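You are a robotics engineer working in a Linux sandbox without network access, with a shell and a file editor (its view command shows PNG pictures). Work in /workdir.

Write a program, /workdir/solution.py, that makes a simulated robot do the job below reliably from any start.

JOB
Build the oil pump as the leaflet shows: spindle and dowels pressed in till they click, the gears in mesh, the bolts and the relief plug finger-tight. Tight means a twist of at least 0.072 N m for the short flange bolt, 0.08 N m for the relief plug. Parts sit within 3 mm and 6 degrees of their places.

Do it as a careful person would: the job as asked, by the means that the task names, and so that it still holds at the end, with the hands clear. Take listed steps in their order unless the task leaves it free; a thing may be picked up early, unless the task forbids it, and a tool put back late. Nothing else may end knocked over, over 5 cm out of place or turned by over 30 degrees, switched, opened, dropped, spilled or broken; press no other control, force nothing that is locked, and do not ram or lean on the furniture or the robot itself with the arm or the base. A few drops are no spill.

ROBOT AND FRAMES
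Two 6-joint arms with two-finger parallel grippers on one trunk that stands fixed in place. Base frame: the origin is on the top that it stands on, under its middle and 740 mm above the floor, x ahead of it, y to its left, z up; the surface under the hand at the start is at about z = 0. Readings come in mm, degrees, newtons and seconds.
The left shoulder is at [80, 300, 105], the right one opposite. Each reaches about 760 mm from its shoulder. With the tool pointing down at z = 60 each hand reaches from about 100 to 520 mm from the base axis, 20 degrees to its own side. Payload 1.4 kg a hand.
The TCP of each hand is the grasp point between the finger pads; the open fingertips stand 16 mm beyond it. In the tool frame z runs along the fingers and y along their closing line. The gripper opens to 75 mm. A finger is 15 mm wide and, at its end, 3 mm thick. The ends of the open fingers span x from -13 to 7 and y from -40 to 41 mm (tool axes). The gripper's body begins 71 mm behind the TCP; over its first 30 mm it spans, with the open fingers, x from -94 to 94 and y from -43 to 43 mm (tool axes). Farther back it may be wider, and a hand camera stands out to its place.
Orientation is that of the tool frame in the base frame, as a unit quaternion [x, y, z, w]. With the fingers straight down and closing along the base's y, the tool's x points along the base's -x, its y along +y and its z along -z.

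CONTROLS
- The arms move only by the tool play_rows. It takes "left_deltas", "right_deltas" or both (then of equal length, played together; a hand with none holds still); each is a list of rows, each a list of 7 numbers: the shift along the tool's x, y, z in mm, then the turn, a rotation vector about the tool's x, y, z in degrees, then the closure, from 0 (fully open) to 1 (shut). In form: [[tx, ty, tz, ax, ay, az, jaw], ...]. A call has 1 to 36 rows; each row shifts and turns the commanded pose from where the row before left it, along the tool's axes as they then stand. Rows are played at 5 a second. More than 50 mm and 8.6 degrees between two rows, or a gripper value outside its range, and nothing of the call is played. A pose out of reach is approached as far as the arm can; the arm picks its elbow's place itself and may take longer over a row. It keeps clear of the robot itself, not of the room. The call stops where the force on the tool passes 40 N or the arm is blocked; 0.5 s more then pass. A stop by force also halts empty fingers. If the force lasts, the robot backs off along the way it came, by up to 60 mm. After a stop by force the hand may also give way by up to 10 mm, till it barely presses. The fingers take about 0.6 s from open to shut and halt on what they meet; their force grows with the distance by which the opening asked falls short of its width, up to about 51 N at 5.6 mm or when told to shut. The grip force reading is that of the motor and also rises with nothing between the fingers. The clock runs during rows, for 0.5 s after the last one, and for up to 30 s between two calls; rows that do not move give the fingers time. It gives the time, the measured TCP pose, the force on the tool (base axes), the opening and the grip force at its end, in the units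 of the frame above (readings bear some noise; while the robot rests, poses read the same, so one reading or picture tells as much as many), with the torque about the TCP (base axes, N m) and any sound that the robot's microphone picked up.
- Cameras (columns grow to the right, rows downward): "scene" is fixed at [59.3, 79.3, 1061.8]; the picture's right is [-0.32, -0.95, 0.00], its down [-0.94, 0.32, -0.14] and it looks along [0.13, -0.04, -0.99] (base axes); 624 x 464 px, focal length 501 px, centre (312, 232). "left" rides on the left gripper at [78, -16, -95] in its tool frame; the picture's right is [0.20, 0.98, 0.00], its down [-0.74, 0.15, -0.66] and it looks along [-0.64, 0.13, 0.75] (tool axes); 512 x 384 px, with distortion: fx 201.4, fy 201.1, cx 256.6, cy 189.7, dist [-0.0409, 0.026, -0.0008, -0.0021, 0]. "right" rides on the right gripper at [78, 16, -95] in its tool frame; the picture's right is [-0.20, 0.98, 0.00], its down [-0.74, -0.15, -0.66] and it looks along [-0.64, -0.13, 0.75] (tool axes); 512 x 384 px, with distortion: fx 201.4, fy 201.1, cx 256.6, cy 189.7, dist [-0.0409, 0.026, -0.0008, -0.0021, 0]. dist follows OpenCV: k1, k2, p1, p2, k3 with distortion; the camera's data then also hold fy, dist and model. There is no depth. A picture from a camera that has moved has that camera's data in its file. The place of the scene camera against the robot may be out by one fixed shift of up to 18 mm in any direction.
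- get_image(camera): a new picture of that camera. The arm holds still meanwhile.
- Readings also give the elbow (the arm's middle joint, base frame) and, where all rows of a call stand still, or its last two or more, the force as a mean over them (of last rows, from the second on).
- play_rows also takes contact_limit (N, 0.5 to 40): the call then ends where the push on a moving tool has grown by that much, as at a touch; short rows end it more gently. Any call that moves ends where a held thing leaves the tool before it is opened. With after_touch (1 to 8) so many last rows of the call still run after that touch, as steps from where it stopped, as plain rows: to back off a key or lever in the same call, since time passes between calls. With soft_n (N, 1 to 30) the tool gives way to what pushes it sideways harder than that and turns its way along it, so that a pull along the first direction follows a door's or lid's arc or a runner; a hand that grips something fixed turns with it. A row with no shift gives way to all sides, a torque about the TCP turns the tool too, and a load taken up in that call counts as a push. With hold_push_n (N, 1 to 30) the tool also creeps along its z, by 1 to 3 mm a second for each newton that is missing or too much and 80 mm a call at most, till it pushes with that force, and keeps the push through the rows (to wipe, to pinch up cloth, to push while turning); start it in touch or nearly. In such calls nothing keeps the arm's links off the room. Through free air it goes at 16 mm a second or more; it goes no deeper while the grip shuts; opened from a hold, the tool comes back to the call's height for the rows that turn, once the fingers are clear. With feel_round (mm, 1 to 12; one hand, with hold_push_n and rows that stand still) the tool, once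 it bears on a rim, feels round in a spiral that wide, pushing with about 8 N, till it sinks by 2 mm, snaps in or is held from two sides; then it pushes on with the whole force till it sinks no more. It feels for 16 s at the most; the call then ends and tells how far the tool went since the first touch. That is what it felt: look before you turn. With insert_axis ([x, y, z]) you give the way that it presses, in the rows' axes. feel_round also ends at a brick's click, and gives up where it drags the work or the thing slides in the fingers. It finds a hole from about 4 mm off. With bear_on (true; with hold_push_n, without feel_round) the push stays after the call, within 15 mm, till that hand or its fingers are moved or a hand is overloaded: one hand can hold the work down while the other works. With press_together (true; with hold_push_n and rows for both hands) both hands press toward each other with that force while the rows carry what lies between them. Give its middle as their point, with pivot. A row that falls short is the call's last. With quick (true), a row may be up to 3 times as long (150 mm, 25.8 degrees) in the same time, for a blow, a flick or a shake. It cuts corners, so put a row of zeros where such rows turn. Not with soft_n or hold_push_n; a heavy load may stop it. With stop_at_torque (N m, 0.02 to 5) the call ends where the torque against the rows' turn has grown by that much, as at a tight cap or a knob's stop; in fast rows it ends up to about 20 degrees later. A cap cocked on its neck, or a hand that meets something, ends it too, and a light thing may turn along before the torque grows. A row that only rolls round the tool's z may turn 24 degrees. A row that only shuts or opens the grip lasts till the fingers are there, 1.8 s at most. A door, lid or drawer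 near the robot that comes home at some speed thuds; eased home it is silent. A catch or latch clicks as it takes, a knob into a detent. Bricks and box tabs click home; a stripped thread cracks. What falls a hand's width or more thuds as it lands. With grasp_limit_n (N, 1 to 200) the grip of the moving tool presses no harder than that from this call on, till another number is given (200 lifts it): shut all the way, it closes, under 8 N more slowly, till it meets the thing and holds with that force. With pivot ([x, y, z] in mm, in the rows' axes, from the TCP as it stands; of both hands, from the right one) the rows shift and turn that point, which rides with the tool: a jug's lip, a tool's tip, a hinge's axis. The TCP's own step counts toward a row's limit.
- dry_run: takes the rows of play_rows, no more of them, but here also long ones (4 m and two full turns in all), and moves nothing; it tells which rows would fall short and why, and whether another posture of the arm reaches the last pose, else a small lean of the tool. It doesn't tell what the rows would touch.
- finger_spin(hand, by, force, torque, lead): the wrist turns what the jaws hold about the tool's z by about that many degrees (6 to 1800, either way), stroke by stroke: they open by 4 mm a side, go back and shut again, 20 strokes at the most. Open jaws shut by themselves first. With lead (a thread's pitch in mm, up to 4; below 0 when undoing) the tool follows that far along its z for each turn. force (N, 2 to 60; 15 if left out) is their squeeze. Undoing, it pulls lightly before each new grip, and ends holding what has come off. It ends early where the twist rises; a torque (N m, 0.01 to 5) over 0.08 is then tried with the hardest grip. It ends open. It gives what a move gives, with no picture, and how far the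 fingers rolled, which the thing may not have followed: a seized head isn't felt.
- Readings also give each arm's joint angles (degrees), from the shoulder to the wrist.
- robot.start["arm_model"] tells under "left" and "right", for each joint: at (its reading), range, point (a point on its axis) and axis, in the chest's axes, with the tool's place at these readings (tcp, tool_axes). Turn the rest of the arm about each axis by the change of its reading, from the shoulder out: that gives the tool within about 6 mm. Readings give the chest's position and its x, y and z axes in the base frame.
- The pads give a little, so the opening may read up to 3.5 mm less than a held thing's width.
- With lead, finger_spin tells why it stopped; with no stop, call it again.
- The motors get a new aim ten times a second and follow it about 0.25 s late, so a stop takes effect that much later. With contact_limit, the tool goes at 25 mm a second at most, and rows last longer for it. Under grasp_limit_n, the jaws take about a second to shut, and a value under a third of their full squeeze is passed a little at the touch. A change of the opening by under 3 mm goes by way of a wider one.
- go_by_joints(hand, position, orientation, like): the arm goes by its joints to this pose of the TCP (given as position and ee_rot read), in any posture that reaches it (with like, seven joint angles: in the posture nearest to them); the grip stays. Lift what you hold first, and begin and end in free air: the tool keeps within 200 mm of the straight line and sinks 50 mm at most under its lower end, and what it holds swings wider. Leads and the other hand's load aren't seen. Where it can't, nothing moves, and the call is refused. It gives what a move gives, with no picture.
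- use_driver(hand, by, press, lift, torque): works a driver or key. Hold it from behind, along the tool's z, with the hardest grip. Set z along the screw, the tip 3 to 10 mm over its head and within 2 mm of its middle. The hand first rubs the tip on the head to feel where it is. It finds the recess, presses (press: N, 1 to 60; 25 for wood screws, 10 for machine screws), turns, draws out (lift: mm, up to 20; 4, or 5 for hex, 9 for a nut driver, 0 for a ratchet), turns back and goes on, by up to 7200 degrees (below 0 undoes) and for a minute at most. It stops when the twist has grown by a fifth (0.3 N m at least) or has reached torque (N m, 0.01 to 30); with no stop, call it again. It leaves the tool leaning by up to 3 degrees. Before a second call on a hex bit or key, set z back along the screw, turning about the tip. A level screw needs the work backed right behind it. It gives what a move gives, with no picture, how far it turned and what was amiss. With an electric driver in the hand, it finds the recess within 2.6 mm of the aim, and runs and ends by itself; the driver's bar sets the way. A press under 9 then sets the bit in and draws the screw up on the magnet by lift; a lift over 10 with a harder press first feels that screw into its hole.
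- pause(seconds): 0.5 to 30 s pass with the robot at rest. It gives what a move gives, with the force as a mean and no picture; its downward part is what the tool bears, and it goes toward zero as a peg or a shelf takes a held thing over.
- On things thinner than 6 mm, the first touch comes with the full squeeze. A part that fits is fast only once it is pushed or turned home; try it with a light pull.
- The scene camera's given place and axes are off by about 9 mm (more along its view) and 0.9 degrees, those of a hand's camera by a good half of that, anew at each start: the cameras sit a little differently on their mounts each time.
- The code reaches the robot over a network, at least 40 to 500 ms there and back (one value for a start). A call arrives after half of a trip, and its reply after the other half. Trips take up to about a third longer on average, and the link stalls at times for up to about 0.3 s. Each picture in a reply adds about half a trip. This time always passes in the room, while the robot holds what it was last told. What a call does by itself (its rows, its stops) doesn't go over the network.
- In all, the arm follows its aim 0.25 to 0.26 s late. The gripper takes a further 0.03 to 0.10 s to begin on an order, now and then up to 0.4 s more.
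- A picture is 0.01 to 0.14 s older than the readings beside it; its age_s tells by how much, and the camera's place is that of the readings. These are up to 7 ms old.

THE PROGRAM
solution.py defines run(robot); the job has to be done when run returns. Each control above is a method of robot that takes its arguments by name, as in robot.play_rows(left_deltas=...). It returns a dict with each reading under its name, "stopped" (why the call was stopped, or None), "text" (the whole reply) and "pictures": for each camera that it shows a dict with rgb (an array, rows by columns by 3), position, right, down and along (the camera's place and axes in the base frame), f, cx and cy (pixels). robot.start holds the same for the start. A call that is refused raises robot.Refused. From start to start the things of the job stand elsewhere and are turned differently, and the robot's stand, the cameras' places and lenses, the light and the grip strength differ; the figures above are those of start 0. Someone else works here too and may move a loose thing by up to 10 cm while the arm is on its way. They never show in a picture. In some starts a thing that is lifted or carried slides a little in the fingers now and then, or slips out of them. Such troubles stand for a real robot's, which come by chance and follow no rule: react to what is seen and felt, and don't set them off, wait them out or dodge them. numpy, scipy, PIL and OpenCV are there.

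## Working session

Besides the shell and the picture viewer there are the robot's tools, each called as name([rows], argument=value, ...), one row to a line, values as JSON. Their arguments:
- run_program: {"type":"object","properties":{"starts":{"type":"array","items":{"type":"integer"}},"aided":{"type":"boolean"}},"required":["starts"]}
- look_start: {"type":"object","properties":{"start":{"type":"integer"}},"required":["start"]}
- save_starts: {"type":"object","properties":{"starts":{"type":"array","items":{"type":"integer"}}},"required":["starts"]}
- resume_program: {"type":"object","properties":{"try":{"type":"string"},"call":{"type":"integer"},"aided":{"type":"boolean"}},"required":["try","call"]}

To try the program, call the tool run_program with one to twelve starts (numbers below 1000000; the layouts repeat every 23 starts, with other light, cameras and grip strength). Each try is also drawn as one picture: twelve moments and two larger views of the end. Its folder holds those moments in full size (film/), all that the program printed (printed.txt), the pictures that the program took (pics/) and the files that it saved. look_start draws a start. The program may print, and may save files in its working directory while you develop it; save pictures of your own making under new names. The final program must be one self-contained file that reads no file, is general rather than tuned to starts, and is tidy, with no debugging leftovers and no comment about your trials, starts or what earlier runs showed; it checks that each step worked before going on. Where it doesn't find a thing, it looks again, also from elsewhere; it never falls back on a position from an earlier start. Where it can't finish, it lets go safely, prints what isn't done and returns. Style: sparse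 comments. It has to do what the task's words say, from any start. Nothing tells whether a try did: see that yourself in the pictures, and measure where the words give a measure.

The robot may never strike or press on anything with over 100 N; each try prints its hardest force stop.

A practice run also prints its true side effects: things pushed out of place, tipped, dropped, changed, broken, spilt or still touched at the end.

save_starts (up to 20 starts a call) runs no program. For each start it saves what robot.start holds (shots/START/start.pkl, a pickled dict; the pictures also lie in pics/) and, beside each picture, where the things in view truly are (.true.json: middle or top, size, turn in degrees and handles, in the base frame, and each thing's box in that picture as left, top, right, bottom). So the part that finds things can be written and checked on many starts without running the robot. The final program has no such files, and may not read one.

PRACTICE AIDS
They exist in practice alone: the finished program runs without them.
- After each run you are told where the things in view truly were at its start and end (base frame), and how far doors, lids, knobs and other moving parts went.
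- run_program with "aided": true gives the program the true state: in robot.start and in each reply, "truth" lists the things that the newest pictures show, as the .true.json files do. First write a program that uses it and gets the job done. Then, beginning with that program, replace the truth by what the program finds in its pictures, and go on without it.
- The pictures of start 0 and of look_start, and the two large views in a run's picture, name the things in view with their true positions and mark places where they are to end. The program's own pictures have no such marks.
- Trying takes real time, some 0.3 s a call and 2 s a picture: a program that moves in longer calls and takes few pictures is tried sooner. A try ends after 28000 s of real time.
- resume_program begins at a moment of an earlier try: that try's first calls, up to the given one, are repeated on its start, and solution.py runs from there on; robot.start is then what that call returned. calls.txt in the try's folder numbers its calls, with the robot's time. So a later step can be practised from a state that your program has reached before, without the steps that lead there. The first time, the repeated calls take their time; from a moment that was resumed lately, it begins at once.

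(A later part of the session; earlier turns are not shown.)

```bash
cd /workdir && cat src/a_kin.py src/b_room.py src/c_view.py
```

```text
import functools
import itertools
import math

import cv2
import numpy as np
from scipy import ndimage, optimize
from scipy.spatial.transform import Rotation

DEG = math.pi / 180
UP = np.array([0.0, 0.0, 1.0])
FLIP = np.diag([-1.0, 1.0, -1.0])
SIDES = ("left", "right")


# ---------------------------------------------------------------- geometry

def rot(vector):
    return cv2.Rodrigues(np.array(vector, float))[0]


def rot_z(angle):
    c, s = math.cos(angle), math.sin(angle)
    return np.array([[c, -s, 0.0], [s, c, 0.0], [0.0, 0.0, 1.0]])


def rot_log(matrix):
    return Rotation.from_matrix(matrix).as_rotvec()


def frame(position=(0, 0, 0), rotation=None):
    out = np.eye(4)
    out[:3, 3] = position
    if rotation is not None:
        out[:3, :3] = rotation
    return out


def inverse(pose):
    return frame(-pose[:3, :3].T @ pose[:3, 3], pose[:3, :3].T)


def apply(pose, points):
    return np.asarray(points, float) @ pose[:3, :3].T + pose[:3, 3]


def shifted(pose, by):
    return frame(pose[:3, 3] + by, pose[:3, :3])


def twist(six):
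    return frame(six[:3], rot(six[3:6]))


def unit(vector):
    return vector / (np.linalg.norm(vector, axis=-1, keepdims=True) + 1e-12)


def length(vector):
    return np.linalg.norm(vector, axis=-1)


def wrap(angle, period=2 * math.pi):
    return (angle + period / 2) % period - period / 2


def heading(pose):
    return math.atan2(pose[1, 0], pose[0, 0])


def hand_down(position, yaw, lean=0.0):
    """Tool pose whose camera looks towards yaw; lean swings the fingers that way."""
    return frame(position, rot_z(yaw) @ rot([0, -lean, 0]) @ FLIP)


# -------------------------------------------------------------- kinematics

BASES = {"left": np.array([60.0, 300.0, 0.0]), "right": np.array([60.0, -300.0, 0.0])}
LINKS = np.array([[0, 0, 105], [20, 0, 0], [0, 0, 264], [-60, 0, 245], [0, 0, 74], [0, 0, 0.0]])
JOINT_AXES = np.array([[0, 0, 1], [0, 1, 0], [0, 1, 0], [0, 1, 0], [-1, 0, 0], [0, 0, -1.0]])
WRIST_TO_TCP = np.array([44.0, 0.0, 166.3])
GRIP = np.array([-2.0, 0.0, 12.0])
JOINT_LOW = np.array([-148, -88, 27, -88, -88, -118]) * DEG
JOINT_HIGH = np.array([148, 118, 175, 88, 88, 118]) * DEG


def joints_from_reading(side, angles):
    sign = 1 if side == "left" else -1
    a = np.array(angles, float)
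    return np.array([-sign * a[0], a[1], a[3], a[4], sign * (a[5] - 90), sign * a[6]]) * DEG


def link_frames(side, joints):
    """Frames of the six links and of the tool, for one posture or a stack of them."""
    joints = np.asarray(joints, float)
    pose = np.broadcast_to(frame(BASES[side]), joints.shape[:-1] + (4, 4))
    frames = []
    for k, axis in enumerate(JOINT_AXES):
        main = int(np.argmax(abs(axis)))
        i, j = (main + 1) % 3, (main + 2) % 3
        angle = joints[..., k] * axis[main]
        step = np.broadcast_to(frame(LINKS[k]), pose.shape).copy()
        step[..., i, i] = step[..., j, j] = np.cos(angle)
        step[..., j, i] = np.sin(angle)
        step[..., i, j] = -np.sin(angle)
        pose = pose @ step
        frames.append(pose)
    return np.stack(frames + [pose @ frame(WRIST_TO_TCP)], axis=-3)


def forward(side, joints):
    return link_frames(side, joints)[..., 6, :, :]


def solve_joints(side, pose):
    """The elbow-up posture for a tool pose, or None beyond the arm's length."""
    wrist = apply(pose, -WRIST_TO_TCP) - BASES[side]
    yaw = math.atan2(wrist[1], wrist[0])
    r = rot_z(-yaw) @ pose[:3, :3] @ FLIP
    pitch = math.atan2(r[0, 2], r[2, 2])
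    roll = -math.asin(max(-1.0, min(1.0, r[1, 2])))
    spin = math.atan2(r[1, 0], r[1, 1])
    out = math.hypot(wrist[0], wrist[1]) + 74 * math.sin(pitch) - 20
    up = wrist[2] + 74 * math.cos(pitch) - 105
    upper, fore = 264.0, math.hypot(60, 245)
    cosine = (out * out + up * up - upper * upper - fore * fore) / (2 * upper * fore)
    if abs(cosine) >= 1:
        return None
    bend = math.acos(cosine)
    shoulder = math.atan2(out, up) - math.atan2(fore * math.sin(bend), upper + fore * cosine)
    elbow = bend + math.atan2(60, 245)
    return np.array([yaw, shoulder, elbow, math.pi + pitch - shoulder - elbow, roll, spin])


def joint_margin(joints):
    return float(min(((joints - JOINT_LOW) / [1, 1, 2, 1, 1, 1]).min(), (JOINT_HIGH - joints).min()))


# ---------------------------------------------------- obstacles and routes

def arm_spheres(side, opening, load=()):
    """Rows of link number, centre in that link's frame and radius."""
    half, off = opening / 2, (-16 if side == "left" else 16)
    rows = [(0, 0, 0, -75, 48), (0, 10, 0, -5, 48)]
    rows += [(1, 0, 0, z, 36) for z in (55, 105, 155, 205)] + [(1, 0, 0, 264, 52), (2, -55, 0, 55, 48)]
    rows += [(2, -60, 0, z, 34) for z in (110, 155, 200)] + [(3, 0, 0, 0, 42), (3, -62, 0, 68, 38)]
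    rows += [(6, -44, 0, -166, 36), (6, -44, 0, -125, 36), (6, -44, 0, -95, 40)]
    rows += [(6, 86, off, -103, 19), (6, 55, off, -108, 12), (6, 25, off / 2, -112, 12)]
    for s in (-1, 1):
        rows += [(6, -62, s * 30, -82, 25), (6, -20, s * 30, -80, 22), (6, -55, s * (half + 32), -66, 20),
                 (6, -28, s * (half + 20), -52, 20), (6, -4, s * (half + 13), -54, 14)]
        for z, back, radius in ((14, -9, 2), (6, -15, 2.5), (-4, -22, 3.5), (-16, -32, 5), (-32, -46, 9)):
            rows += [(6, x, s * (half + radius - 0.5), z, radius) for x in np.linspace(back + radius, 6.5 - radius, 3)]
    return np.array(rows + [(6, *sphere) for sphere in load], float)


def sphere_centres(side, joints, spheres):
    frames = link_frames(side, joints)[..., spheres[:, 0].astype(int), :, :]
    return np.einsum("...ij,...j->...i", frames[..., :3, :3], spheres[:, 1:4]) + frames[..., :3, 3]


def outside(a, b):
    """The distance from the overlap of two shapes at right angles, given those from each."""
    return np.hypot(np.maximum(a, 0), np.maximum(b, 0)) + np.minimum(np.maximum(a, b), 0)


def slab_distance(points, slabs):
    """Each slab is the inverse of its middle's pose and its half sizes with the corners' radius."""
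    poses, sizes = (np.array(column) for column in zip(*slabs))
    local = np.tensordot(points, poses[:, :3, :3], (-1, -1)) + poses[:, :3, 3]
    x, y, z = np.moveaxis(abs(local) - sizes[:, :3], -1, 0)
    return outside(outside(x + sizes[:, 3], y + sizes[:, 3]) - sizes[:, 3], z).min(-1)


def leaflet_distance(points, pose):
    """The pose is the middle of the leaflet's foot line, with y pointing behind it."""
    x, y, z = np.moveaxis(apply(inverse(pose), points), -1, 0)
    return outside(abs(x) - 215, np.maximum(0.42 * z - 0.907 * y - 4, z - 270))


class Room:
    """What one arm has to keep clear of."""

    def __init__(self, model, spheres, other, slabs, leaflet=None, walls=(), floor=0.0):
        self.model, self.spheres, self.other, self.slabs = model, spheres, other, slabs
        self.leaflet, self.walls, self.floor = leaflet, walls, floor

    def clearance(self, joints):
        points, radii = self.model.centres(joints, self.spheres), self.spheres[:, 4]
        trunk, hand, moving = self.spheres[:, 0] <= 1, self.spheres[:, 0] == 6, self.spheres[:, 0] >= 1
        outer = points[..., moving, :]
        gaps = [outer[..., 2] - self.floor, slab_distance(outer, self.slabs)]
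        gaps += [offset - outer[..., :2] @ normal for normal, offset in self.walls]
        if self.leaflet is not None:
            gaps.append(leaflet_distance(outer, self.leaflet))
        gap = (np.min(gaps, 0) - radii[moving]).min(-1)
        for a, radius_a, b, radius_b in ((points[..., hand, :], radii[hand], points[..., trunk, :], radii[trunk]),
                                         (points, radii, self.other[0], self.other[1] + 10)):
            between = length(a[..., :, None, :] - b[..., None, :, :]) - radius_a[:, None] - radius_b
            gap = np.minimum(gap, between.min((-1, -2)))
        return gap

    def passable(self, a, b, margin):
        steps = np.linspace(a, b, 3 + int(abs(b - a).max() / (2.5 * DEG)))
        gaps = self.clearance(steps)
        away = np.minimum(gaps[0] + abs(steps - a).max(1) * 20, gaps[-1] + abs(steps - b).max(1) * 20)
        return bool((gaps >= np.minimum(margin, away - 2)).all())

    def route(self, start, goal, margin=15.0):
        """Postures from start to goal with clear straight joint moves between them, or None."""
        if self.passable(start, goal, margin):
            return [start, goal]
        random = np.random.default_rng(0)
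        spread = np.array([14, 16, 22, 22, 12, 35]) * DEG
        vias = start + (goal - start) * random.random((500, 1))
        vias += random.normal(size=(500, 6)) * spread * random.uniform(0.3, 1.5, (500, 1))
        vias = np.clip(vias, JOINT_LOW + 5 * DEG, JOINT_HIGH - 4 * DEG)
        vias = vias[(self.clearance(vias) > margin) & (vias[:, 2] > 30 * DEG)]
        vias = vias[np.argsort(length((vias - start) / spread) + length((vias - goal) / spread))][:120]
        first, last = [], []
        for via in vias:
            ends = self.passable(start, via, margin), self.passable(via, goal, margin)
            if all(ends):
                return [start, via, goal]
            first += [via] * ends[0]
            last += [via] * ends[1]
        for a, b in itertools.product(first[:12], last[:12]):
            if self.passable(a, b, margin):
                return [start, a, b, goal]
        return None


# ---------------------------------------------------------------- pictures

DARK, SOLID, BRASS, BRIGHT, ANY = range(5)  # what lies on the inner side of an edge


def nominal_mount(side):
    position = np.array([78, -16, -94.6] if side == "left" else [78, 16, -95.5])
    along = unit(np.r_[unit(-position[:2]) * 0.6569, 0.7540])
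    right = unit(np.cross(UP, -along))
    return frame(position, np.column_stack([right, np.cross(along, right), along]))


class View:
    """One picture with its lens, its read pose and the channels that tell parts from the mat."""

    def __init__(self, camera, picture, opening=0.0):
        self.camera, self.opening = camera, opening
        self.focal = np.array([picture["f"], picture.get("fy", picture["f"])])
        self.centre = np.array([picture["cx"], picture["cy"]]) - 0.5
        self.dist = np.array(picture.get("dist", np.zeros(5)), float)
        axes = np.column_stack([picture["right"], picture["down"], picture["along"]])
        self.pose = self.read_pose = frame(picture["position"], Rotation.from_matrix(axes).as_matrix())
        self.joints = None
        if camera in SIDES:
            self.joints = solve_joints(camera, self.read_pose @ inverse(nominal_mount(camera)))
        light = cv2.GaussianBlur((np.asarray(picture["rgb"], np.float32) / 100) ** 2.2, (0, 0), 0.6)
        rgb = 100 * light ** (1 / 2.2)
        self.size = rgb.shape[1::-1]
        self.free, self.plain = np.ones((2, *rgb.shape[:2]), np.uint8)
        logs = np.log(rgb + 12)
        red, blue, grey = logs[..., 0] - logs[..., 1], logs[..., 2] - logs[..., 1], rgb.mean(2)
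        r, b, g = red[::4, ::4], blue[::4, ::4], grey[::4, ::4]
        plain = (abs(b) < 0.3) & (g > 30)
        neutral = np.median(red[345:, 200:310]) if camera in SIDES else np.percentile(r[plain], 88)
        mat = plain & (r < neutral - 0.2)
        mat_red, mat_blue, self.mat_grey = neutral - 0.32, 0.0, 110.0
        if mat.sum() > 100:
            mat_red, mat_blue, self.mat_grey = (float(np.median(c[mat])) for c in (r, b, g))
        self.colour = np.dstack([light.mean(2), 1.5 * (light[..., 0] - light[..., 1]), 0.8 * (light[..., 2] - light[..., 1])])
        self.cues = np.dstack([np.log((self.mat_grey + 12) / (grey + 12)),
                               (red - mat_red) / (neutral - mat_red), mat_blue - blue]).astype(np.float32)

    def pixels(self, points):
        """Pixels of points given in the camera's frame."""
        depth = np.maximum(points[..., 2], 1.0)
        x, y = np.clip(points[..., 0] / depth, -3, 3), np.clip(points[..., 1] / depth, -3, 3)
        k1, k2, p1, p2, k3 = self.dist
        r2 = x * x + y * y
        gain = 1 + r2 * (k1 + r2 * (k2 + r2 * k3))
        bent = [x * gain + 2 * p1 * x * y + p2 * (r2 + 2 * x * x), y * gain + p1 * (r2 + 2 * y * y) + 2 * p2 * x * y]
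        return np.stack(bent, -1) * self.focal + self.centre

    def project(self, points):
        return self.pixels(apply(inverse(self.pose), points))

    def rays(self, pixels):
        """Directions in the camera's frame."""
        goal = np.asarray(pixels, float)
        ray = np.concatenate([(goal - self.centre) / self.focal, np.ones(goal.shape[:-1] + (1,))], -1)
        for _ in range(5):
            ray[..., :2] += (goal - self.pixels(ray)) / self.focal
        return unit(ray)

    def on_plane(self, pixels, height):
        rays, eye = self.rays(pixels) @ self.pose[:3, :3].T, self.pose[:3, 3]
        return eye + rays * (height - eye[2]) / np.minimum(rays[..., 2:], -1e-3)

    def sees(self, pixels, border=3):
        inside = ((pixels > border) & (pixels < np.subtract(self.size, border + 1))).all(-1)
        at = np.where(inside[..., None], np.rint(pixels), 0).astype(int)
        return inside & (self.free[at[..., 1], at[..., 0]] > 0)


def sample(image, pixels):
    return cv2.remap(image, np.asarray(pixels, np.float32), None, cv2.INTER_LINEAR, borderMode=cv2.BORDER_REPLICATE)


def edge_contrast(inner, outer, kinds):
    """How well the cues on both sides of edges agree with the kinds of those edges; 1 is clear."""
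    step = inner - outer
    table = np.array([[5, 0, 0], [0, 3, 0], [0, 0, 3], [-5, 0, 0], [0, 0, 0.0]])
    return np.where(kinds == ANY, length(step * [4, 2.5, 3]), (step * table[kinds]).sum(-1))


def find_edges(view, pixels, normals, kinds, reach):
    """Offsets along the normals to the best matching edges, and how far each can be trusted."""
    steps = np.arange(-reach - 2, reach + 2.01, 0.5)
    line = pixels[:, None] + steps[None, :, None] * normals[:, None]
    colour, cues = sample(view.colour, line), sample(view.cues, line)
    slope = length(colour[:, 5:-1] + colour[:, 4:-2] - colour[:, 2:-4] - colour[:, 1:-5])
    gain = 45 * (colour[:, 4:-4, 0] + 0.03) ** -0.55
    agree = np.clip(edge_contrast(cues[:, 1:-7], cues[:, 7:-1], kinds[:, None]), 0, 1)
    before, here, after = slope[:, :-2], slope[:, 1:-1], slope[:, 2:]
    steps = steps[4:-4]
    score = np.sqrt(gain * here) * agree * (here >= before) * (here > after) * np.exp(-0.6 * (steps / reach) ** 2)
    at = np.arange(len(pixels)), score.argmax(1)
    bend = np.minimum(before[at] - 2 * here[at] + after[at], -1e-3)
    offset = steps[at[1]] + np.clip(0.25 * (before[at] - after[at]) / bend, -0.3, 0.3)
    trust = np.clip(gain[at] * here[at] / 25, 0, 1) * np.clip(2 * agree[at] - 0.6, 0, 1) * (score[at] > 0)
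    return offset, trust


class Edges:
    """Points on the edges of a thing, with their outward normals and kinds."""

    def __init__(self, points, normals, kinds, tangents=None):
        self.points, self.normals = np.asarray(points, float), np.asarray(normals, float)
        self.kinds = np.broadcast_to(kinds, len(self.points))
        self.tangents = np.cross(UP, self.normals) if tangents is None else np.asarray(tangents, float)

    def __add__(self, other):
        return Edges(np.vstack([self.points, other.points]), np.vstack([self.normals, other.normals]),
                     np.r_[self.kinds, other.kinds], np.vstack([self.tangents, other.tangents]))

    def __getitem__(self, keep):
        return Edges(self.points[keep], self.normals[keep], self.kinds[keep], self.tangents[keep])

    def moved(self, pose):
        return Edges(apply(pose, self.points), self.normals @ pose[:3, :3].T, self.kinds, self.tangents @ pose[:3, :3].T)

    def in_picture(self, view, pose):
        """Pixels and outward picture normals; the pose leads into the camera's frame."""
        nudges = 0.2 * np.stack([0 * self.points, self.tangents, self.normals])
        pixels, ahead, out = view.pixels(apply(pose, self.points + nudges))
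        across = unit((ahead - pixels)[:, ::-1] * [1, -1])
        return pixels, across * np.where(((out - pixels) * across).sum(1) < 0, -1, 1)[:, None]


def ring(x, y, z, radius, kind, spacing=1.6):
    angles = np.linspace(0, 2 * math.pi, max(12, int(2 * math.pi * radius / spacing)), endpoint=False)
    normals = np.column_stack([np.cos(angles), np.sin(angles), 0 * angles])
    return Edges([x, y, z] + radius * normals, normals, kind)


def rounded_rim(half_x, half_y, z, corner, kind, spacing=3.0):
    points, normals = [], []
    for k in range(4):
        turn = rot_z(k * math.pi / 2)
        a, b = (half_x, half_y) if k % 2 == 0 else (half_y, half_x)
        for y in np.linspace(corner - b, b - corner, int(2 * (b - corner) / spacing)):
            points.append(turn @ [a, y, z])
            normals.append(turn[:, 0])
        for angle in np.array([22.5, 45, 67.5]) * DEG:
            normals.append(turn @ [math.cos(angle), math.sin(angle), 0])
            points.append(turn @ [a - corner, b - corner, z] + corner * normals[-1])
    return Edges(points, normals, kind)


def fit_edges(looks, spread, reaches=(5, 3, 2, 1.5), start=None):
    """Moves a thing so that its edges meet those in the pictures.

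    Each look is a view, the thing's expected pose in that camera's frame and its edges.
    Gives the move, its information matrix and the share of the edges that was found."""
    move = np.zeros(6) if start is None else np.array(start, float)
    prior = np.linalg.inv(spread) if np.ndim(spread) == 2 else np.diag(1 / np.square(spread))
    information, found = np.zeros((6, 6)), 0.0
    for reach in reaches:
        slopes, offsets, trusts = [], [], []
        for view, pose, edges in looks:
            pose = pose @ twist(move)
            pixels, normals = edges.in_picture(view, pose)
            seen = view.sees(pixels)
            if not seen.any():
                continue
            offset, trust = find_edges(view, pixels[seen], normals[seen], edges.kinds[seen], reach)
            points = edges.points[seen]
            nudged = view.pixels(apply(pose, points + 0.1 * np.eye(3)[:, None]))
            slope = ((nudged - pixels[seen]) * normals[seen]).sum(-1).T / 0.1
            slopes.append(np.hstack([slope, np.cross(points, slope)]))
            offsets.append(offset)
            trusts.append(trust)
        if sum(map(len, offsets)) < 10:
            return move, np.zeros((6, 6)), 0.0
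        slope, offset, trust = np.vstack(slopes), np.concatenate(offsets), np.concatenate(trusts)
        step = np.zeros(6)
        for scale in (reach, 0.6 * reach, 0.35 * reach, 0.3 * reach):
            weight = trust / (1 + ((offset - slope @ step) / scale) ** 2) ** 1.5
            information = slope.T @ (slope * weight[:, None])
            step = np.linalg.solve(information + prior, slope.T @ (weight * offset) - prior @ move)
        total = twist(move) @ twist(step)
        move = np.r_[total[:3, 3], rot_log(total[:3, :3])]
        found = float(np.mean((trust > 0.2) & (abs(offset - slope @ step) < 0.7)))
    return move, information, found


def best_shift(view, pixels, normals, kinds, span, stride=1.5):
    """The shift of projected edges in the picture at which they fit best, and its score."""
    steps = np.arange(-span, span + 0.1, stride)
    shifts = np.stack(np.meshgrid(steps, steps), -1).reshape(-1, 1, 2)
    pick = slice(None, None, 1 + len(pixels) // 160)
    at, out = pixels[pick] + shifts, 1.5 * normals[pick]
    agree = np.clip(edge_contrast(sample(view.cues, at - out), sample(view.cues, at + out), kinds[pick]), -0.5, 1)
    score = np.where(view.sees(at), agree, 0.2).mean(1)
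    best = np.argmax(score - 0.05 * (length(shifts[:, 0]) / span) ** 2)
    return shifts[best, 0], float(score[best])


def move_for_shift(view, pose, points, shift, spread):
    """The most likely move of a thing that shifts its picture by so many pixels."""
    points = points[::1 + len(points) // 20]
    base = view.pixels(apply(pose, points))
    slope = np.column_stack([(view.pixels(apply(pose @ twist(e), points)) - base).ravel() for e in 1e-3 * np.eye(6)]) / 1e-3
    prior = np.linalg.inv(spread) if np.ndim(spread) == 2 else np.diag(1 / np.square(spread))
    weight = 1 / (len(points) * (0.5 + 0.08 * length(shift)) ** 2)
    return np.linalg.solve(weight * slope.T @ slope + prior, weight * slope.T @ np.tile(shift, len(points)))


def ground_grid(low, high, cell):
    x, y = np.meshgrid(np.arange(low[0], high[0], cell), np.arange(low[1], high[1], cell), indexing="ij")
    return np.stack([x, y, 0 * x], -1)


def search(view, edges, low, high, cell=2.0, yaws=np.arange(0, 360, 4) * DEG):
    """The pose on the bench, between two corners, at which edges fit a picture best, and its score."""
    edges = edges[::1 + len(edges.points) // 110]
    rim = int(length(edges.points[:, :2]).max() / cell) + 1
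    grid = ground_grid(np.subtract(low, rim * cell), np.add(high, rim * cell), cell)
    rows, columns = np.subtract(grid.shape[:2], 2 * rim)

    @functools.cache
    def level(height):
        pixels = view.project(grid + height * UP).astype(np.float32)
        return pixels, np.gradient(pixels, axis=(0, 1)), view.sees(pixels)

    @functools.cache
    def agreement(height, kind, eighth):
        pixels, (per_x, per_y), seen = level(height)
        out = 1.25 * (math.cos(eighth * math.pi / 4) * per_x + math.sin(eighth * math.pi / 4) * per_y)
        contrast = edge_contrast(sample(view.cues, pixels - out), sample(view.cues, pixels + out), kind)
        return np.where(seen, np.clip(contrast, -0.5, 1), 0.15).astype(np.float32)

    best = (None, -1.0)
    for yaw in yaws:
        turned = edges.moved(frame(rotation=rot_z(yaw)))
        eighths = np.rint(np.arctan2(turned.normals[:, 1], turned.normals[:, 0]) * 4 / math.pi) % 8
        cells = np.rint(turned.points[:, :2] / cell).astype(int) + rim
        total = np.zeros((rows, columns), np.float32)
        for (i, j), height, kind, eighth in zip(cells, 3 * np.rint(turned.points[:, 2] / 3), edges.kinds, eighths):
            total += agreement(height, kind, eighth)[i:i + rows, j:j + columns]
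        i, j = np.unravel_index(total.argmax(), total.shape)
        if total[i, j] / len(cells) > best[1]:
            best = frame(grid[i + rim, j + rim], rot_z(yaw)), total[i, j] / len(cells)
    return best
```

```bash
cd /workdir && cat src/d_shapes.py src/e_calib.py src/f_arm.py
```

```text
# ----------------------------------------------------------------- fingers

# Outlines of the left hand's fingers as its camera sees them, y counted from the pad's face.
FINGER_OUTLINES = np.array([
    [[5.8, -25.2, -61.2], [5.9, -25.15, -53.7], [5.7, -7.55, -11.7], [5.65, -2.6, 15.9],
     [4.0, 0.0, 17.35], [-12.2, 0.1, 10.0], [-46.4, -1.9, -31.1]],
    [[4.1, 25.0, -64.2], [5.4, 23.45, -48.6], [5.9, 7.55, -11.7], [5.85, 2.65, 15.45],
     [4.5, 0.35, 16.05], [-7.5, 0.05, 14.55], [-52.6, 2.3, -37.0]]])


def finger_corners(side, opening):
    corners = FINGER_OUTLINES + np.array([-0.5, 0.5])[:, None, None] * [0, opening, 0]
    return corners * [1, 1 if side == "left" else -1, 1]


def finger_edges(side, opening, kind=ANY):
    points, normals, tangents = [], [], []
    eye = nominal_mount(side)[:3, 3]
    for corners, inner_from in zip(finger_corners(side, opening), (45, 9)):
        counts = (5, 16, 12, 3) + ((7, 14) if opening >= inner_from else ())
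        for a, b, count in zip(corners, corners[1:], counts):
            points += [a + (b - a) * (k + 0.75) / (count + 0.5) for k in range(count)]
            tangents += [unit(b - a)] * count
            normals += [unit(np.cross(a - eye, b - a)) * np.sign(corners[0, 1])] * count
    return Edges(points, normals, kind, tangents)


def paint(mask, pixels, value, grow=0):
    hull = cv2.convexHull(np.rint(np.clip(pixels, -2000, 2000) * 8).astype(np.int32))
    cv2.fillConvexPoly(mask, hull, value, shift=3)
    if grow:
        cv2.polylines(mask, [hull], True, value, 2 * grow, shift=3)


def box_corners(low, high):
    return np.array(list(itertools.product(*zip(low, high))), float)


def hide_gripper(view, mount, grow=3):
    half = max(view.opening / 2 + 27, 45)
    hulls = [box_corners((-95, -half, -64), (6, half, -54)), box_corners((-95, -85, -150), (-20, 85, -60))]
    for corners in finger_corners(view.camera, view.opening):
        pad = np.array([[6, corners[4, 1], -12], [6, corners[4, 1], -60]])
        hulls += [np.vstack([corners[2:], pad]), np.vstack([corners[:3], corners[6:], pad])]
    for hull in hulls:
        paint(view.free, view.pixels(apply(inverse(mount), hull)), 0, grow)


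def carried(pose):
    """Matrix that turns a small move in a pose's own frame into one in its parent's frame."""
    out = np.zeros((6, 6))
    out[:3, :3] = out[3:, 3:] = pose[:3, :3]
    out[:3, 3:] = np.cross(pose[:3, 3], pose[:3, :3].T).T
    return out


def camera_spread(camera_pose, shift, turn):
    """The doubt about a camera's pose, as a covariance of moves in the frame it is given in."""
    gain = carried(camera_pose) * np.r_[[shift] * 3, [turn] * 3]
    return gain @ gain.T


def find_mount(views):
    """The true place of a hand camera on its gripper, from the fingers' outlines."""
    side = views[0].camera
    pose, spread = inverse(nominal_mount(side)), camera_spread(nominal_mount(side), 5.0, 0.4 * DEG)
    looks = [(view, pose, finger_edges(side, view.opening)) for view in views]
    fits = []
    for view, depth in itertools.product(views[:3], (-7, 0, 7)):
        edges = finger_edges(side, view.opening, DARK)
        back = np.r_[depth * pose[2, :3], 0, 0, 0]
        shift, _ = best_shift(view, *edges.in_picture(view, pose @ twist(back)), edges.kinds, 21)
        start = back + move_for_shift(view, pose @ twist(back), edges.points, shift, spread)
        fits.append(fit_edges(looks[:4], spread, (5, 3, 2), start))
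    move, _, found = fit_edges(looks, spread, (2, 1.5, 1.5), max(fits, key=lambda fit: fit[2])[0])
    return inverse(pose @ twist(move)), found


# -------------------------------------------------------- self-calibration

LINK_MASSES = np.array([0, 1.4, 1.0, 0.45, 0.4, 0.75])
LINK_CENTRES = np.array([[0, 0, 0], [0, 0, 130], [-55, 0, 120], [-55, 0, 55], [0, 0, 0], [0, 0, 70.0]])

# Usual value and spread of each error of an arm: joint zeros, sag, play and two harmonics
# (degrees), then the shift and turn of the base and of the camera.
ERROR_MEAN, ERROR_SPREAD = np.array([
    [[0, 0, 0, -0.5, 0, 0], [0.8, 0.8, 1.0, 2.5, 2.0, 2.0]],
    [[0, 0.04, 0.05, 0.28, 0.25, 0], [0, 0.03, 0.06, 0.15, 0.3, 0]],
    [[0, 0, 0, 0.2, 0.15, 0], [0, 0, 0, 0.07, 0.12, 0]],
    [[0, 0, 0, 0, 0, 0], [0.3, 0.2, 0.2, 0.25, 0.25, 0.12]],
    [[0, 0, 0, 0, 0, 0], [0.3, 0.2, 0.2, 0.25, 0.3, 0.1]],
    [[0, 0, 0, 0, -0.7 * DEG, 0], [12, 8, 6, 0.5 * DEG, 0.5 * DEG, 0]],
    [[0, 0, 0, 0, 0, 0], [0.3, 0.3, 0.4, 0.12 * DEG, 0.1 * DEG, 0.15 * DEG]],
]).transpose(1, 0, 2).reshape(2, -1)


def joint_screws(frames):
    """For each joint, the move in the base frame that one radian of it gives."""
    axes = np.einsum("kij,kj->ki", frames[:6, :3, :3], JOINT_AXES)
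    return np.hstack([np.cross(frames[:6, :3, 3], axes), axes]).T


def joint_error_terms(side, joints):
    frames = link_frames(side, joints)
    centres = np.einsum("kij,kj->ki", frames[:6, :3, :3], LINK_CENTRES) + frames[:6, :3, 3]
    weights = -9.81e-3 * LINK_MASSES[:, None] * UP
    loads = np.cumsum(np.hstack([weights, np.cross(centres, weights)])[::-1], 0)[::-1]
    torque = (loads * joint_screws(frames).T).sum(1)
    terms = np.ones(6), torque, np.tanh(torque / 0.1), np.sin(joints), np.cos(joints)
    return np.hstack([np.diag(term) for term in terms]) * DEG


class ArmModel:
    """Where an arm truly is, given what its motors read."""

    def __init__(self, side):
        self.side, self.errors, self.mount = side, ERROR_MEAN.copy(), nominal_mount(side)

    def base(self):
        return frame(BASES[self.side]) @ twist(self.errors[30:36]) @ frame(-BASES[self.side])

    def true_joints(self, joints, terms=None):
        return joints + (joint_error_terms(self.side, joints) if terms is None else terms) @ self.errors[:30]

    def tool(self, joints):
        return self.base() @ forward(self.side, self.true_joints(joints))

    def centres(self, posture, spheres):
        return apply(self.base(), sphere_centres(self.side, posture, spheres))

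    def camera(self, joints, terms=None):
        """The camera's pose, and how each error moves it."""
        terms = joint_error_terms(self.side, joints) if terms is None else terms
        frames = self.base() @ link_frames(self.side, self.true_joints(joints, terms))
        pose = frames[6] @ self.mount @ twist(self.errors[36:])
        return pose, np.hstack([joint_screws(frames) @ terms, carried(frame(BASES[self.side])), carried(pose)])

    def posture(self, pose, give=0.0, margin=0.0):
        """True joints for a tool pose, or None; to reach it, the tool may lean outwards by give degrees."""
        pose = inverse(self.base()) @ pose
        tip = apply(pose, GRIP)
        axis = unit(np.cross(tip - BASES[self.side], UP))
        for tilt in (0, 0.5, 1, 1.5, 2, 2.5, 3, 4, 6, 9, 12, 16, 20, 25, 30):
            if tilt <= give:
                posture = solve_joints(self.side, frame(tip, rot(tilt * DEG * axis)) @ frame(-tip) @ pose)
                if posture is not None and joint_margin(posture - self.errors[:6] * DEG) > margin * DEG:
                    return posture
        return None

    def readings(self, posture):
        joints = posture - self.errors[:6] * DEG
        for _ in range(2):
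            joints = joints + posture - self.true_joints(joints)
        return joints


class Sighting:
    """A thing's pose as a hand camera saw it; the spot is shared until the thing is moved."""

    def __init__(self, view, spot, pose, information):
        self.side, self.joints, self.spot, self.pose = view.camera, view.joints, spot, pose
        self.terms = joint_error_terms(view.camera, view.joints)
        wobble = camera_spread(inverse(pose), 0.3, 0.08 * DEG)
        self.information = np.linalg.solve(np.eye(6) + information @ wobble, information)


class Spot:
    def __init__(self, pose):
        self.pose = pose


def adjust(models, sightings, rounds):
    """Finds the arms' errors and the things' places on the bench that explain all sightings."""
    spots = list({id(s.spot): s.spot for s in sightings}.values())
    n, planar = len(ERROR_MEAN), [0, 1, 5]
    first = {id(spot): 2 * n + 3 * k for k, spot in enumerate(spots)}
    misfits = []
    for tolerance in rounds:
        matrix = np.diag(np.r_[np.ones(2 * n), np.tile([1e-4, 1e-4, 1.0], len(spots))])
        pull = np.zeros(len(matrix))
        pull[:2 * n] = np.concatenate([(ERROR_MEAN - models[side].errors) / (ERROR_SPREAD + 1e-12) for side in SIDES])
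        misfits = []
        for s in sightings:
            camera, gains = models[s.side].camera(s.joints, s.terms)
            off = inverse(camera @ s.pose) @ s.spot.pose
            miss = np.r_[off[:3, 3], rot_log(off[:3, :3])]
            slide = carried(frame(rotation=s.spot.pose[:3, :3].T))[:, planar]
            slope = np.hstack([carried(inverse(s.spot.pose)) @ gains * ERROR_SPREAD, -slide])
            misfits.append(float(miss @ s.information @ miss))
            weighted = slope.T @ s.information / (1 + misfits[-1] / tolerance ** 2)
            at = np.r_[np.arange(n) + n * SIDES.index(s.side), np.arange(3) + first[id(s.spot)]]
            matrix[np.ix_(at, at)] += weighted @ slope
            pull[at] += weighted @ miss
        step = np.linalg.solve(matrix, pull)
        for k, side in enumerate(SIDES):
            models[side].errors = models[side].errors + step[k * n:(k + 1) * n] * ERROR_SPREAD
        for spot, (x, y, turn) in zip(spots, step[2 * n:].reshape(-1, 3)):
            spot.pose = frame(spot.pose[:3, 3] + [x, y, 0], rot_z(turn) @ spot.pose[:3, :3])
    return np.array(misfits)


# -------------------------------------------------------------------- arms

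def between(a, b, step, turn=8.0):
    """Poses on the straight way from a to b, without a."""
    shift, swing = b[:3, 3] - a[:3, 3], rot_log(b[:3, :3] @ a[:3, :3].T)
    count = max(1, math.ceil(length(shift) / step), math.ceil(length(swing) / (turn * DEG)))
    return [frame(a[:3, 3] + s * shift, rot(s * swing) @ a[:3, :3]) for s in np.arange(1, count + 1) / count]


class Arm:
    """Moves one arm and keeps track of the pose that it was last told to take."""

    def __init__(self, rig, side):
        self.rig, self.side, self.model = rig, side, ArmModel(side)
        self.command, self.jaw = self.read_pose(), 0.0

    def reading(self, name):
        return np.asarray(self.rig.last[f"{self.side}_{name}"], float)

    def width(self):
        return float(self.reading("gripper_width"))

    def read_pose(self):
        return frame(self.reading("position"), Rotation.from_quat(self.reading("ee_rot")).as_matrix())

    def joints(self):
        joints = solve_joints(self.side, self.read_pose())
        return joints_from_reading(self.side, self.reading("joint angles")) if joints is None else joints

    def pose(self):
        return self.model.tool(self.joints())

    def play(self, commands, still=0, **options):
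        rows = []
        for command in list(commands) + [None] * still:
            command = self.command if command is None else command
            step, self.command = inverse(self.command) @ command, command
            rows.append([float(value) for value in (*step[:3, 3], *rot_log(step[:3, :3]) / DEG, self.jaw)])
        for k in range(0, len(rows), 36):
            reply = self.rig.call("play_rows", **{f"{self.side}_deltas": rows[k:k + 36]}, **options)
            if reply["stopped"]:
                self.command = self.read_pose()
                return False
        return True

    def follow(self, postures, still=0, step=45.0, **options):
        commands = []
        for a, b in zip([solve_joints(self.side, self.command)] + list(postures), postures):
            for count in itertools.count(1):
                poses = forward(self.side, np.linspace(a, b, count + 1))
                cosines = (np.einsum("kij,kij->k", poses[1:, :3, :3], poses[:-1, :3, :3]) - 1) / 2
                if length(np.diff(poses[:, :3, 3], axis=0)).max() < step and cosines.min() > math.cos(8.4 * DEG):
                    break
            commands += list(poses[1:])
        return self.play(commands, still, **options)

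    def set_jaw(self, opening, rows=1, **options):
        self.jaw = float(np.clip(1 - opening / 75, 0, 1))
        self.play([], rows, **options)

    def look(self):
        picture = self.rig.robot.get_image(camera=self.side)["pictures"][self.side]
        return View(self.side, picture, self.width())
```

```bash
cd /workdir && cat src/g_parts.py
```

```text
# ------------------------------------------------------------------ things

MAT, STEEL, BLACK, GOLD, BLUE, COPPER, FLANK, MIRROR = range(8)


def circle(radius):
    angles = np.arange(0, 360, 20) * DEG
    return radius * np.column_stack([np.cos(angles), np.sin(angles)])


def hexagon(flats):
    angles = np.arange(30, 360, 60) * DEG
    return flats / math.sqrt(3) * np.column_stack([np.cos(angles), np.sin(angles)])


def gear_outline():
    half = np.array([[11.0, -2.0, 0], [15.3, -2.5, 0], [19.2, -0.7, 0]])
    tooth = np.vstack([half, half[::-1] * [1, -1, 1]])
    return np.vstack([tooth @ rot_z(k * TOOTH).T for k in range(9)])[:, :2]


def oblong(half_x, half_y):
    return box_corners((-half_x, -half_y), (half_x, half_y))


def leaflet_edges():
    edges = Edges([(x, 0, 0) for x in range(-200, 201, 16)], [(0, -1, 0)] * 26, SOLID)
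    for s, z in itertools.product((-1, 1), np.repeat([12, 39, 66, 99], 3)):
        edges += Edges([(s * 210, 0.463 * z, z)], [(s, 0, 0)], BRIGHT, [(0, 0.42, 0.907)])
    return edges


def holes(places, z, radius):
    return functools.reduce(Edges.__add__, [ring(x, y, z, radius, DARK) for x, y in places])


class Kind:
    """A sort of thing: slices from its foot up, each with two heights, an outline and materials."""

    def __init__(self, name, slices, count=1, period=None, tilts=(0,), edges=None):
        self.name, self.slices, self.count, self.period, self.tilts, self.edges = name, slices, count, period, tilts, edges
        self.height = slices[-1][1]
        self.materials = {material for piece in slices for material in piece[3:]}
        self.hulls = [np.vstack([np.column_stack([outline, np.full(len(outline), z)]) for z in (low, high)])
                      for low, high, outline, *_ in slices]
        self.corners = np.vstack(self.hulls)
        self.radius = length(self.corners - self.height / 2 * UP).max()

    def middle(self, pose):
        return apply(pose, self.height / 2 * UP)

    def resting(self, place, yaw=0.0, tilt=0.0):
        """The pose with the middle over a place and the lowest point level with it."""
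        pose = frame(rotation=rot_z(yaw) @ rot([0, tilt, 0])) @ frame(-self.height / 2 * UP)
        return shifted(pose, place - apply(pose, self.corners)[:, 2].min() * UP)

    def slabs(self, pose):
        slabs = []
        for hull in self.hulls:
            middle, half = hull.mean(0), np.ptp(hull, axis=0) / 2
            radius = length((hull - middle)[:, :2]).max()
            sizes = (*half, 5) if len(hull) == 8 else (radius, radius, half[2], radius)
            slabs.append((inverse(pose @ frame(middle)), sizes))
        return slabs

    def draw(self, labels, pixels, eye_height):
        ends = np.cumsum([2 * len(outline) for _, _, outline, _, _ in self.slices])[:-1]
        pieces = zip(self.slices, np.split(np.rint(np.clip(pixels, -3000, 3000) * 8).astype(np.int32), ends))
        for (low, high, _, side, face), rims in sorted(pieces, key=lambda piece: -abs(piece[0][0] + piece[0][1] - 2 * eye_height)):
            under, over = np.split(rims, 2)
            if side == FLANK:
                for share in np.linspace(0, 1, 9):
                    cv2.fillPoly(labels, [(under + share * (over - under)).astype(np.int32)], side, shift=3)
            else:
                cv2.fillConvexPoly(labels, cv2.convexHull(rims), side, shift=3)
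            if not low < eye_height < high:
                cv2.fillPoly(labels, [over if eye_height > high else under], face, shift=3)


TOOTH, FLAT = 40 * DEG, 60 * DEG
BOLT_HOLES, DOWEL_HOLES = [(-39, -20), (39, 20), (-39, 20), (39, -20)], [(-44.5, 0), (44.5, 0)]
IDLER_AXIS, DRIVE_AXIS, TOWER_AXIS = (-16, 0), (16, 0), (78, 0)

DOWEL = Kind("dowel", [(0, 1.2, circle(3.8), GOLD, GOLD), (1.2, 21.8, circle(5), GOLD, GOLD),
                       (21.8, 23, circle(3.8), GOLD, GOLD)], 2, tilts=(0, 90))
SPINDLE = Kind("spindle", [(0, 1.2, circle(4.6), MIRROR, MIRROR), (1.2, 38.3, circle(6), MIRROR, STEEL),
                           (38.3, 40, circle(4.4), STEEL, STEEL)], tilts=(0, 90))
IDLER = Kind("idler gear", [(0, 19.9, gear_outline(), FLANK, STEEL), (19.9, 20, circle(6.2), FLANK, FLANK)],
             period=TOOTH, tilts=(0, 90))
DRIVE = Kind("drive gear", [(0, 10.3, circle(6), FLANK, STEEL), (10.3, 30.3, gear_outline(), FLANK, STEEL),
                            (30.3, 55.8, circle(6), MIRROR, STEEL), (55.8, 56.5, circle(5), STEEL, STEEL)],
             period=TOOTH, tilts=(0, 52, 90, 116))
BOLT = Kind("bolt", [(0, 25, circle(4), BLACK, BLACK), (25, 27, circle(8.5), BLACK, BLACK),
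                     (27, 36, hexagon(13), BLACK, BLACK)], 4, FLAT, (0, 80, 180))
PLUNGER = Kind("plunger", [(0, 17.3, circle(8), GOLD, GOLD), (17.3, 18, circle(7), GOLD, GOLD)], tilts=(0, 90))
PLUG = Kind("relief plug", [(0, 15, circle(6), BLUE, BLUE), (15, 23, circle(8), MIRROR, STEEL),
                            (23, 24.5, circle(12), COPPER, COPPER), (24.5, 36.5, hexagon(19), STEEL, STEEL)],
            period=FLAT, tilts=(0, 76, 180))
SMALL = DOWEL, SPINDLE, IDLER, DRIVE, BOLT, PLUNGER, PLUG

POCKETS = ring(*IDLER_AXIS, 34, 19.65, ANY, 2.5) + ring(*DRIVE_AXIS, 34, 19.65, ANY, 2.5)
TOWER_BORE = holes([TOWER_AXIS], 49.2, 8.5)
BODY = Kind("pump body", [(0, 34, oblong(54, 29)), (0, 30, oblong(12, 14) + (66, 0)), (0, 49.5, circle(15) + TOWER_AXIS)],
            edges=rounded_rim(54, 29, 34, 9, SOLID) + holes(BOLT_HOLES, 34, 4.15) + holes(DOWEL_HOLES, 34, 5.15)
            + POCKETS[POCKETS.points[:, 0] * np.repeat([-1, 1], len(POCKETS.points) // 2) > 2] + TOWER_BORE)
COVER = Kind("cover", [(0, 15, oblong(54, 29))], period=2 * math.pi,
             edges=rounded_rim(54, 29, 9.4, 9.4, SOLID) + holes(BOLT_HOLES, 14.4, 4.55) + holes(DOWEL_HOLES, 9.6, 5.2)
             + ring(*IDLER_AXIS, 14.5, 6.2, BRASS) + holes([DRIVE_AXIS], 15.4, 9.9))
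BOLT_RACK = Kind("bolt holder", [(0, 22, oblong(72, 42))],
                 edges=rounded_rim(72, 42, 22, 5.5, BRIGHT) + holes([(48, 0)], 22, 8.45)
                 + holes([(-46, 23), (0, 23), (-46, -23), (0, -23)], 22, 4.35))
PARTS_RACK = Kind("parts holder", [(0, 14, oblong(70, 46))],
                  edges=rounded_rim(70, 46, 14, 5.5, BRIGHT) + holes([(46, -25)], 14, 8.4)
                  + holes([(-46, 23), (46, 23)], 14, 6.35) + holes([(-46, -25), (0, -25)], 14, 5.35))
LARGE = BODY, COVER, BOLT_RACK, PARTS_RACK

POLE_FOOT = ring(0, 0, 0, 53.5, SOLID, 3)
POLE = Kind("pole", [(0, 50, circle(55)), (50, 115, circle(47)), (115, 250, circle(29)), (250, 700, circle(29))],
            edges=POLE_FOOT)
PLATE = Kind("base plate", [(0, 3, oblong(38, 102))])


def evidence(cues):
    """For each material, from -1 to 1, how much more a pixel looks like it than like the mat."""
    dark, solid, yellow = np.moveaxis(cues, -1, 0)
    mat = ((solid < 0.25) & (dark < 0.55) & (abs(yellow) < 0.08)).astype(np.float32)
    dark = dark - cv2.GaussianBlur(mat * dark, (0, 0), 7) / (cv2.GaussianBlur(mat, (0, 0), 7) + 0.02)
    tinted = 4 * np.maximum(abs(yellow) - 0.08, 0)
    black = (dark + 0.5 * np.minimum(solid, 1)) / 0.9 - tinted
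    steel = np.minimum(solid / 0.95, 1) - 1.5 * np.maximum(dark - 0.3, 0) - np.maximum(solid - 1.15, 0) - tinted
    amounts = [0 * dark + 0.5, steel, black, yellow / 0.46, -yellow / 0.34, solid / 1.6 - tinted / 2, black, steel]
    return 2 * np.clip(amounts, 0, 1) - 1


class Patch:
    """The piece of a picture round a place, enlarged, to compare drawn parts with."""

    def __init__(self, view, place, radius, cell=0.3):
        self.view = view
        pixels = view.project(place + radius * np.vstack([np.eye(3), -np.eye(3), box_corners([-0.6] * 3, [0.6] * 3)]))
        self.low = np.clip(pixels.min(0), 0, np.subtract(view.size, 4)).astype(int)
        high = np.clip(pixels.max(0), self.low + 4, view.size).astype(int)
        cut = np.s_[self.low[1]:high[1], self.low[0]:high[0]]
        self.zoom = int(np.clip(round(length(place - view.pose[:3, 3]) / view.focal[0] / cell), 2, 4))
        gains = evidence(view.cues[cut])
        telling = (view.plain[cut] > 0) | (gains[STEEL:FLANK].max(0) < -0.2) | (gains[[GOLD, BLUE]].max(0) > -0.2)
        self.free = cv2.resize(telling.astype(np.uint8), None, fx=self.zoom, fy=self.zoom, interpolation=cv2.INTER_NEAREST)
        self.gains = [cv2.resize(cv2.GaussianBlur(gain * telling, (0, 0), 0.6), None, fx=self.zoom, fy=self.zoom) for gain in gains]

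    def compare(self, kind, pose):
        """The evidence for a part in this pose and the most that there could be, in pixels."""
        pixels = (self.view.project(apply(pose, kind.corners)) - self.low + 0.5) * self.zoom - 0.5
        low, high = (np.clip(bound, 0, self.free.shape[::-1]).astype(int) for bound in (pixels.min(0), pixels.max(0) + 2))
        if (high <= low).any():
            return np.zeros(2)
        cut = np.s_[low[1]:high[1], low[0]:high[0]]
        labels = np.zeros((high - low)[::-1], np.uint8)
        kind.draw(labels, pixels - low, (self.view.pose[:3, 3] - pose[:3, 3]) @ pose[:3, 2])
        labels *= self.free[cut]
        total = np.zeros(2)
        for material in kind.materials:
            inside = labels == material
            weight = {FLANK: 0.3, MIRROR: 1 - abs(pose[2, 2])}.get(material, 1.0)
            total += weight * np.array([self.gains[material][cut][inside].sum(), np.count_nonzero(inside)])
        return total / self.zoom ** 2


def fit_part(kind, patches, posed, starts, steps, doubt=None, effort=150):
    """Tunes the numbers that posed turns into a pose; gives them, the evidence and its most."""
    def totals(numbers):
        return sum(patch.compare(kind, posed(numbers)) for patch in patches)

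    def cost(numbers):
        return (doubt(numbers) if doubt else 0) - totals(numbers)[0]

    numbers = min(np.array(starts, float), key=cost)
    for size in (1.0, -0.3):
        simplex = numbers + size * np.vstack([np.zeros(len(steps)), np.diag(steps)])
        options = dict(initial_simplex=simplex, maxfev=effort // 2, xatol=0.02, fatol=0.2)
        numbers = optimize.minimize(cost, numbers, method="Nelder-Mead", options=options).x
    return numbers, *totals(numbers)


def resting_pose(kind, tilt, numbers):
    return kind.resting(np.array([numbers[0], numbers[1], 0]), numbers[2] / 12, tilt)
```

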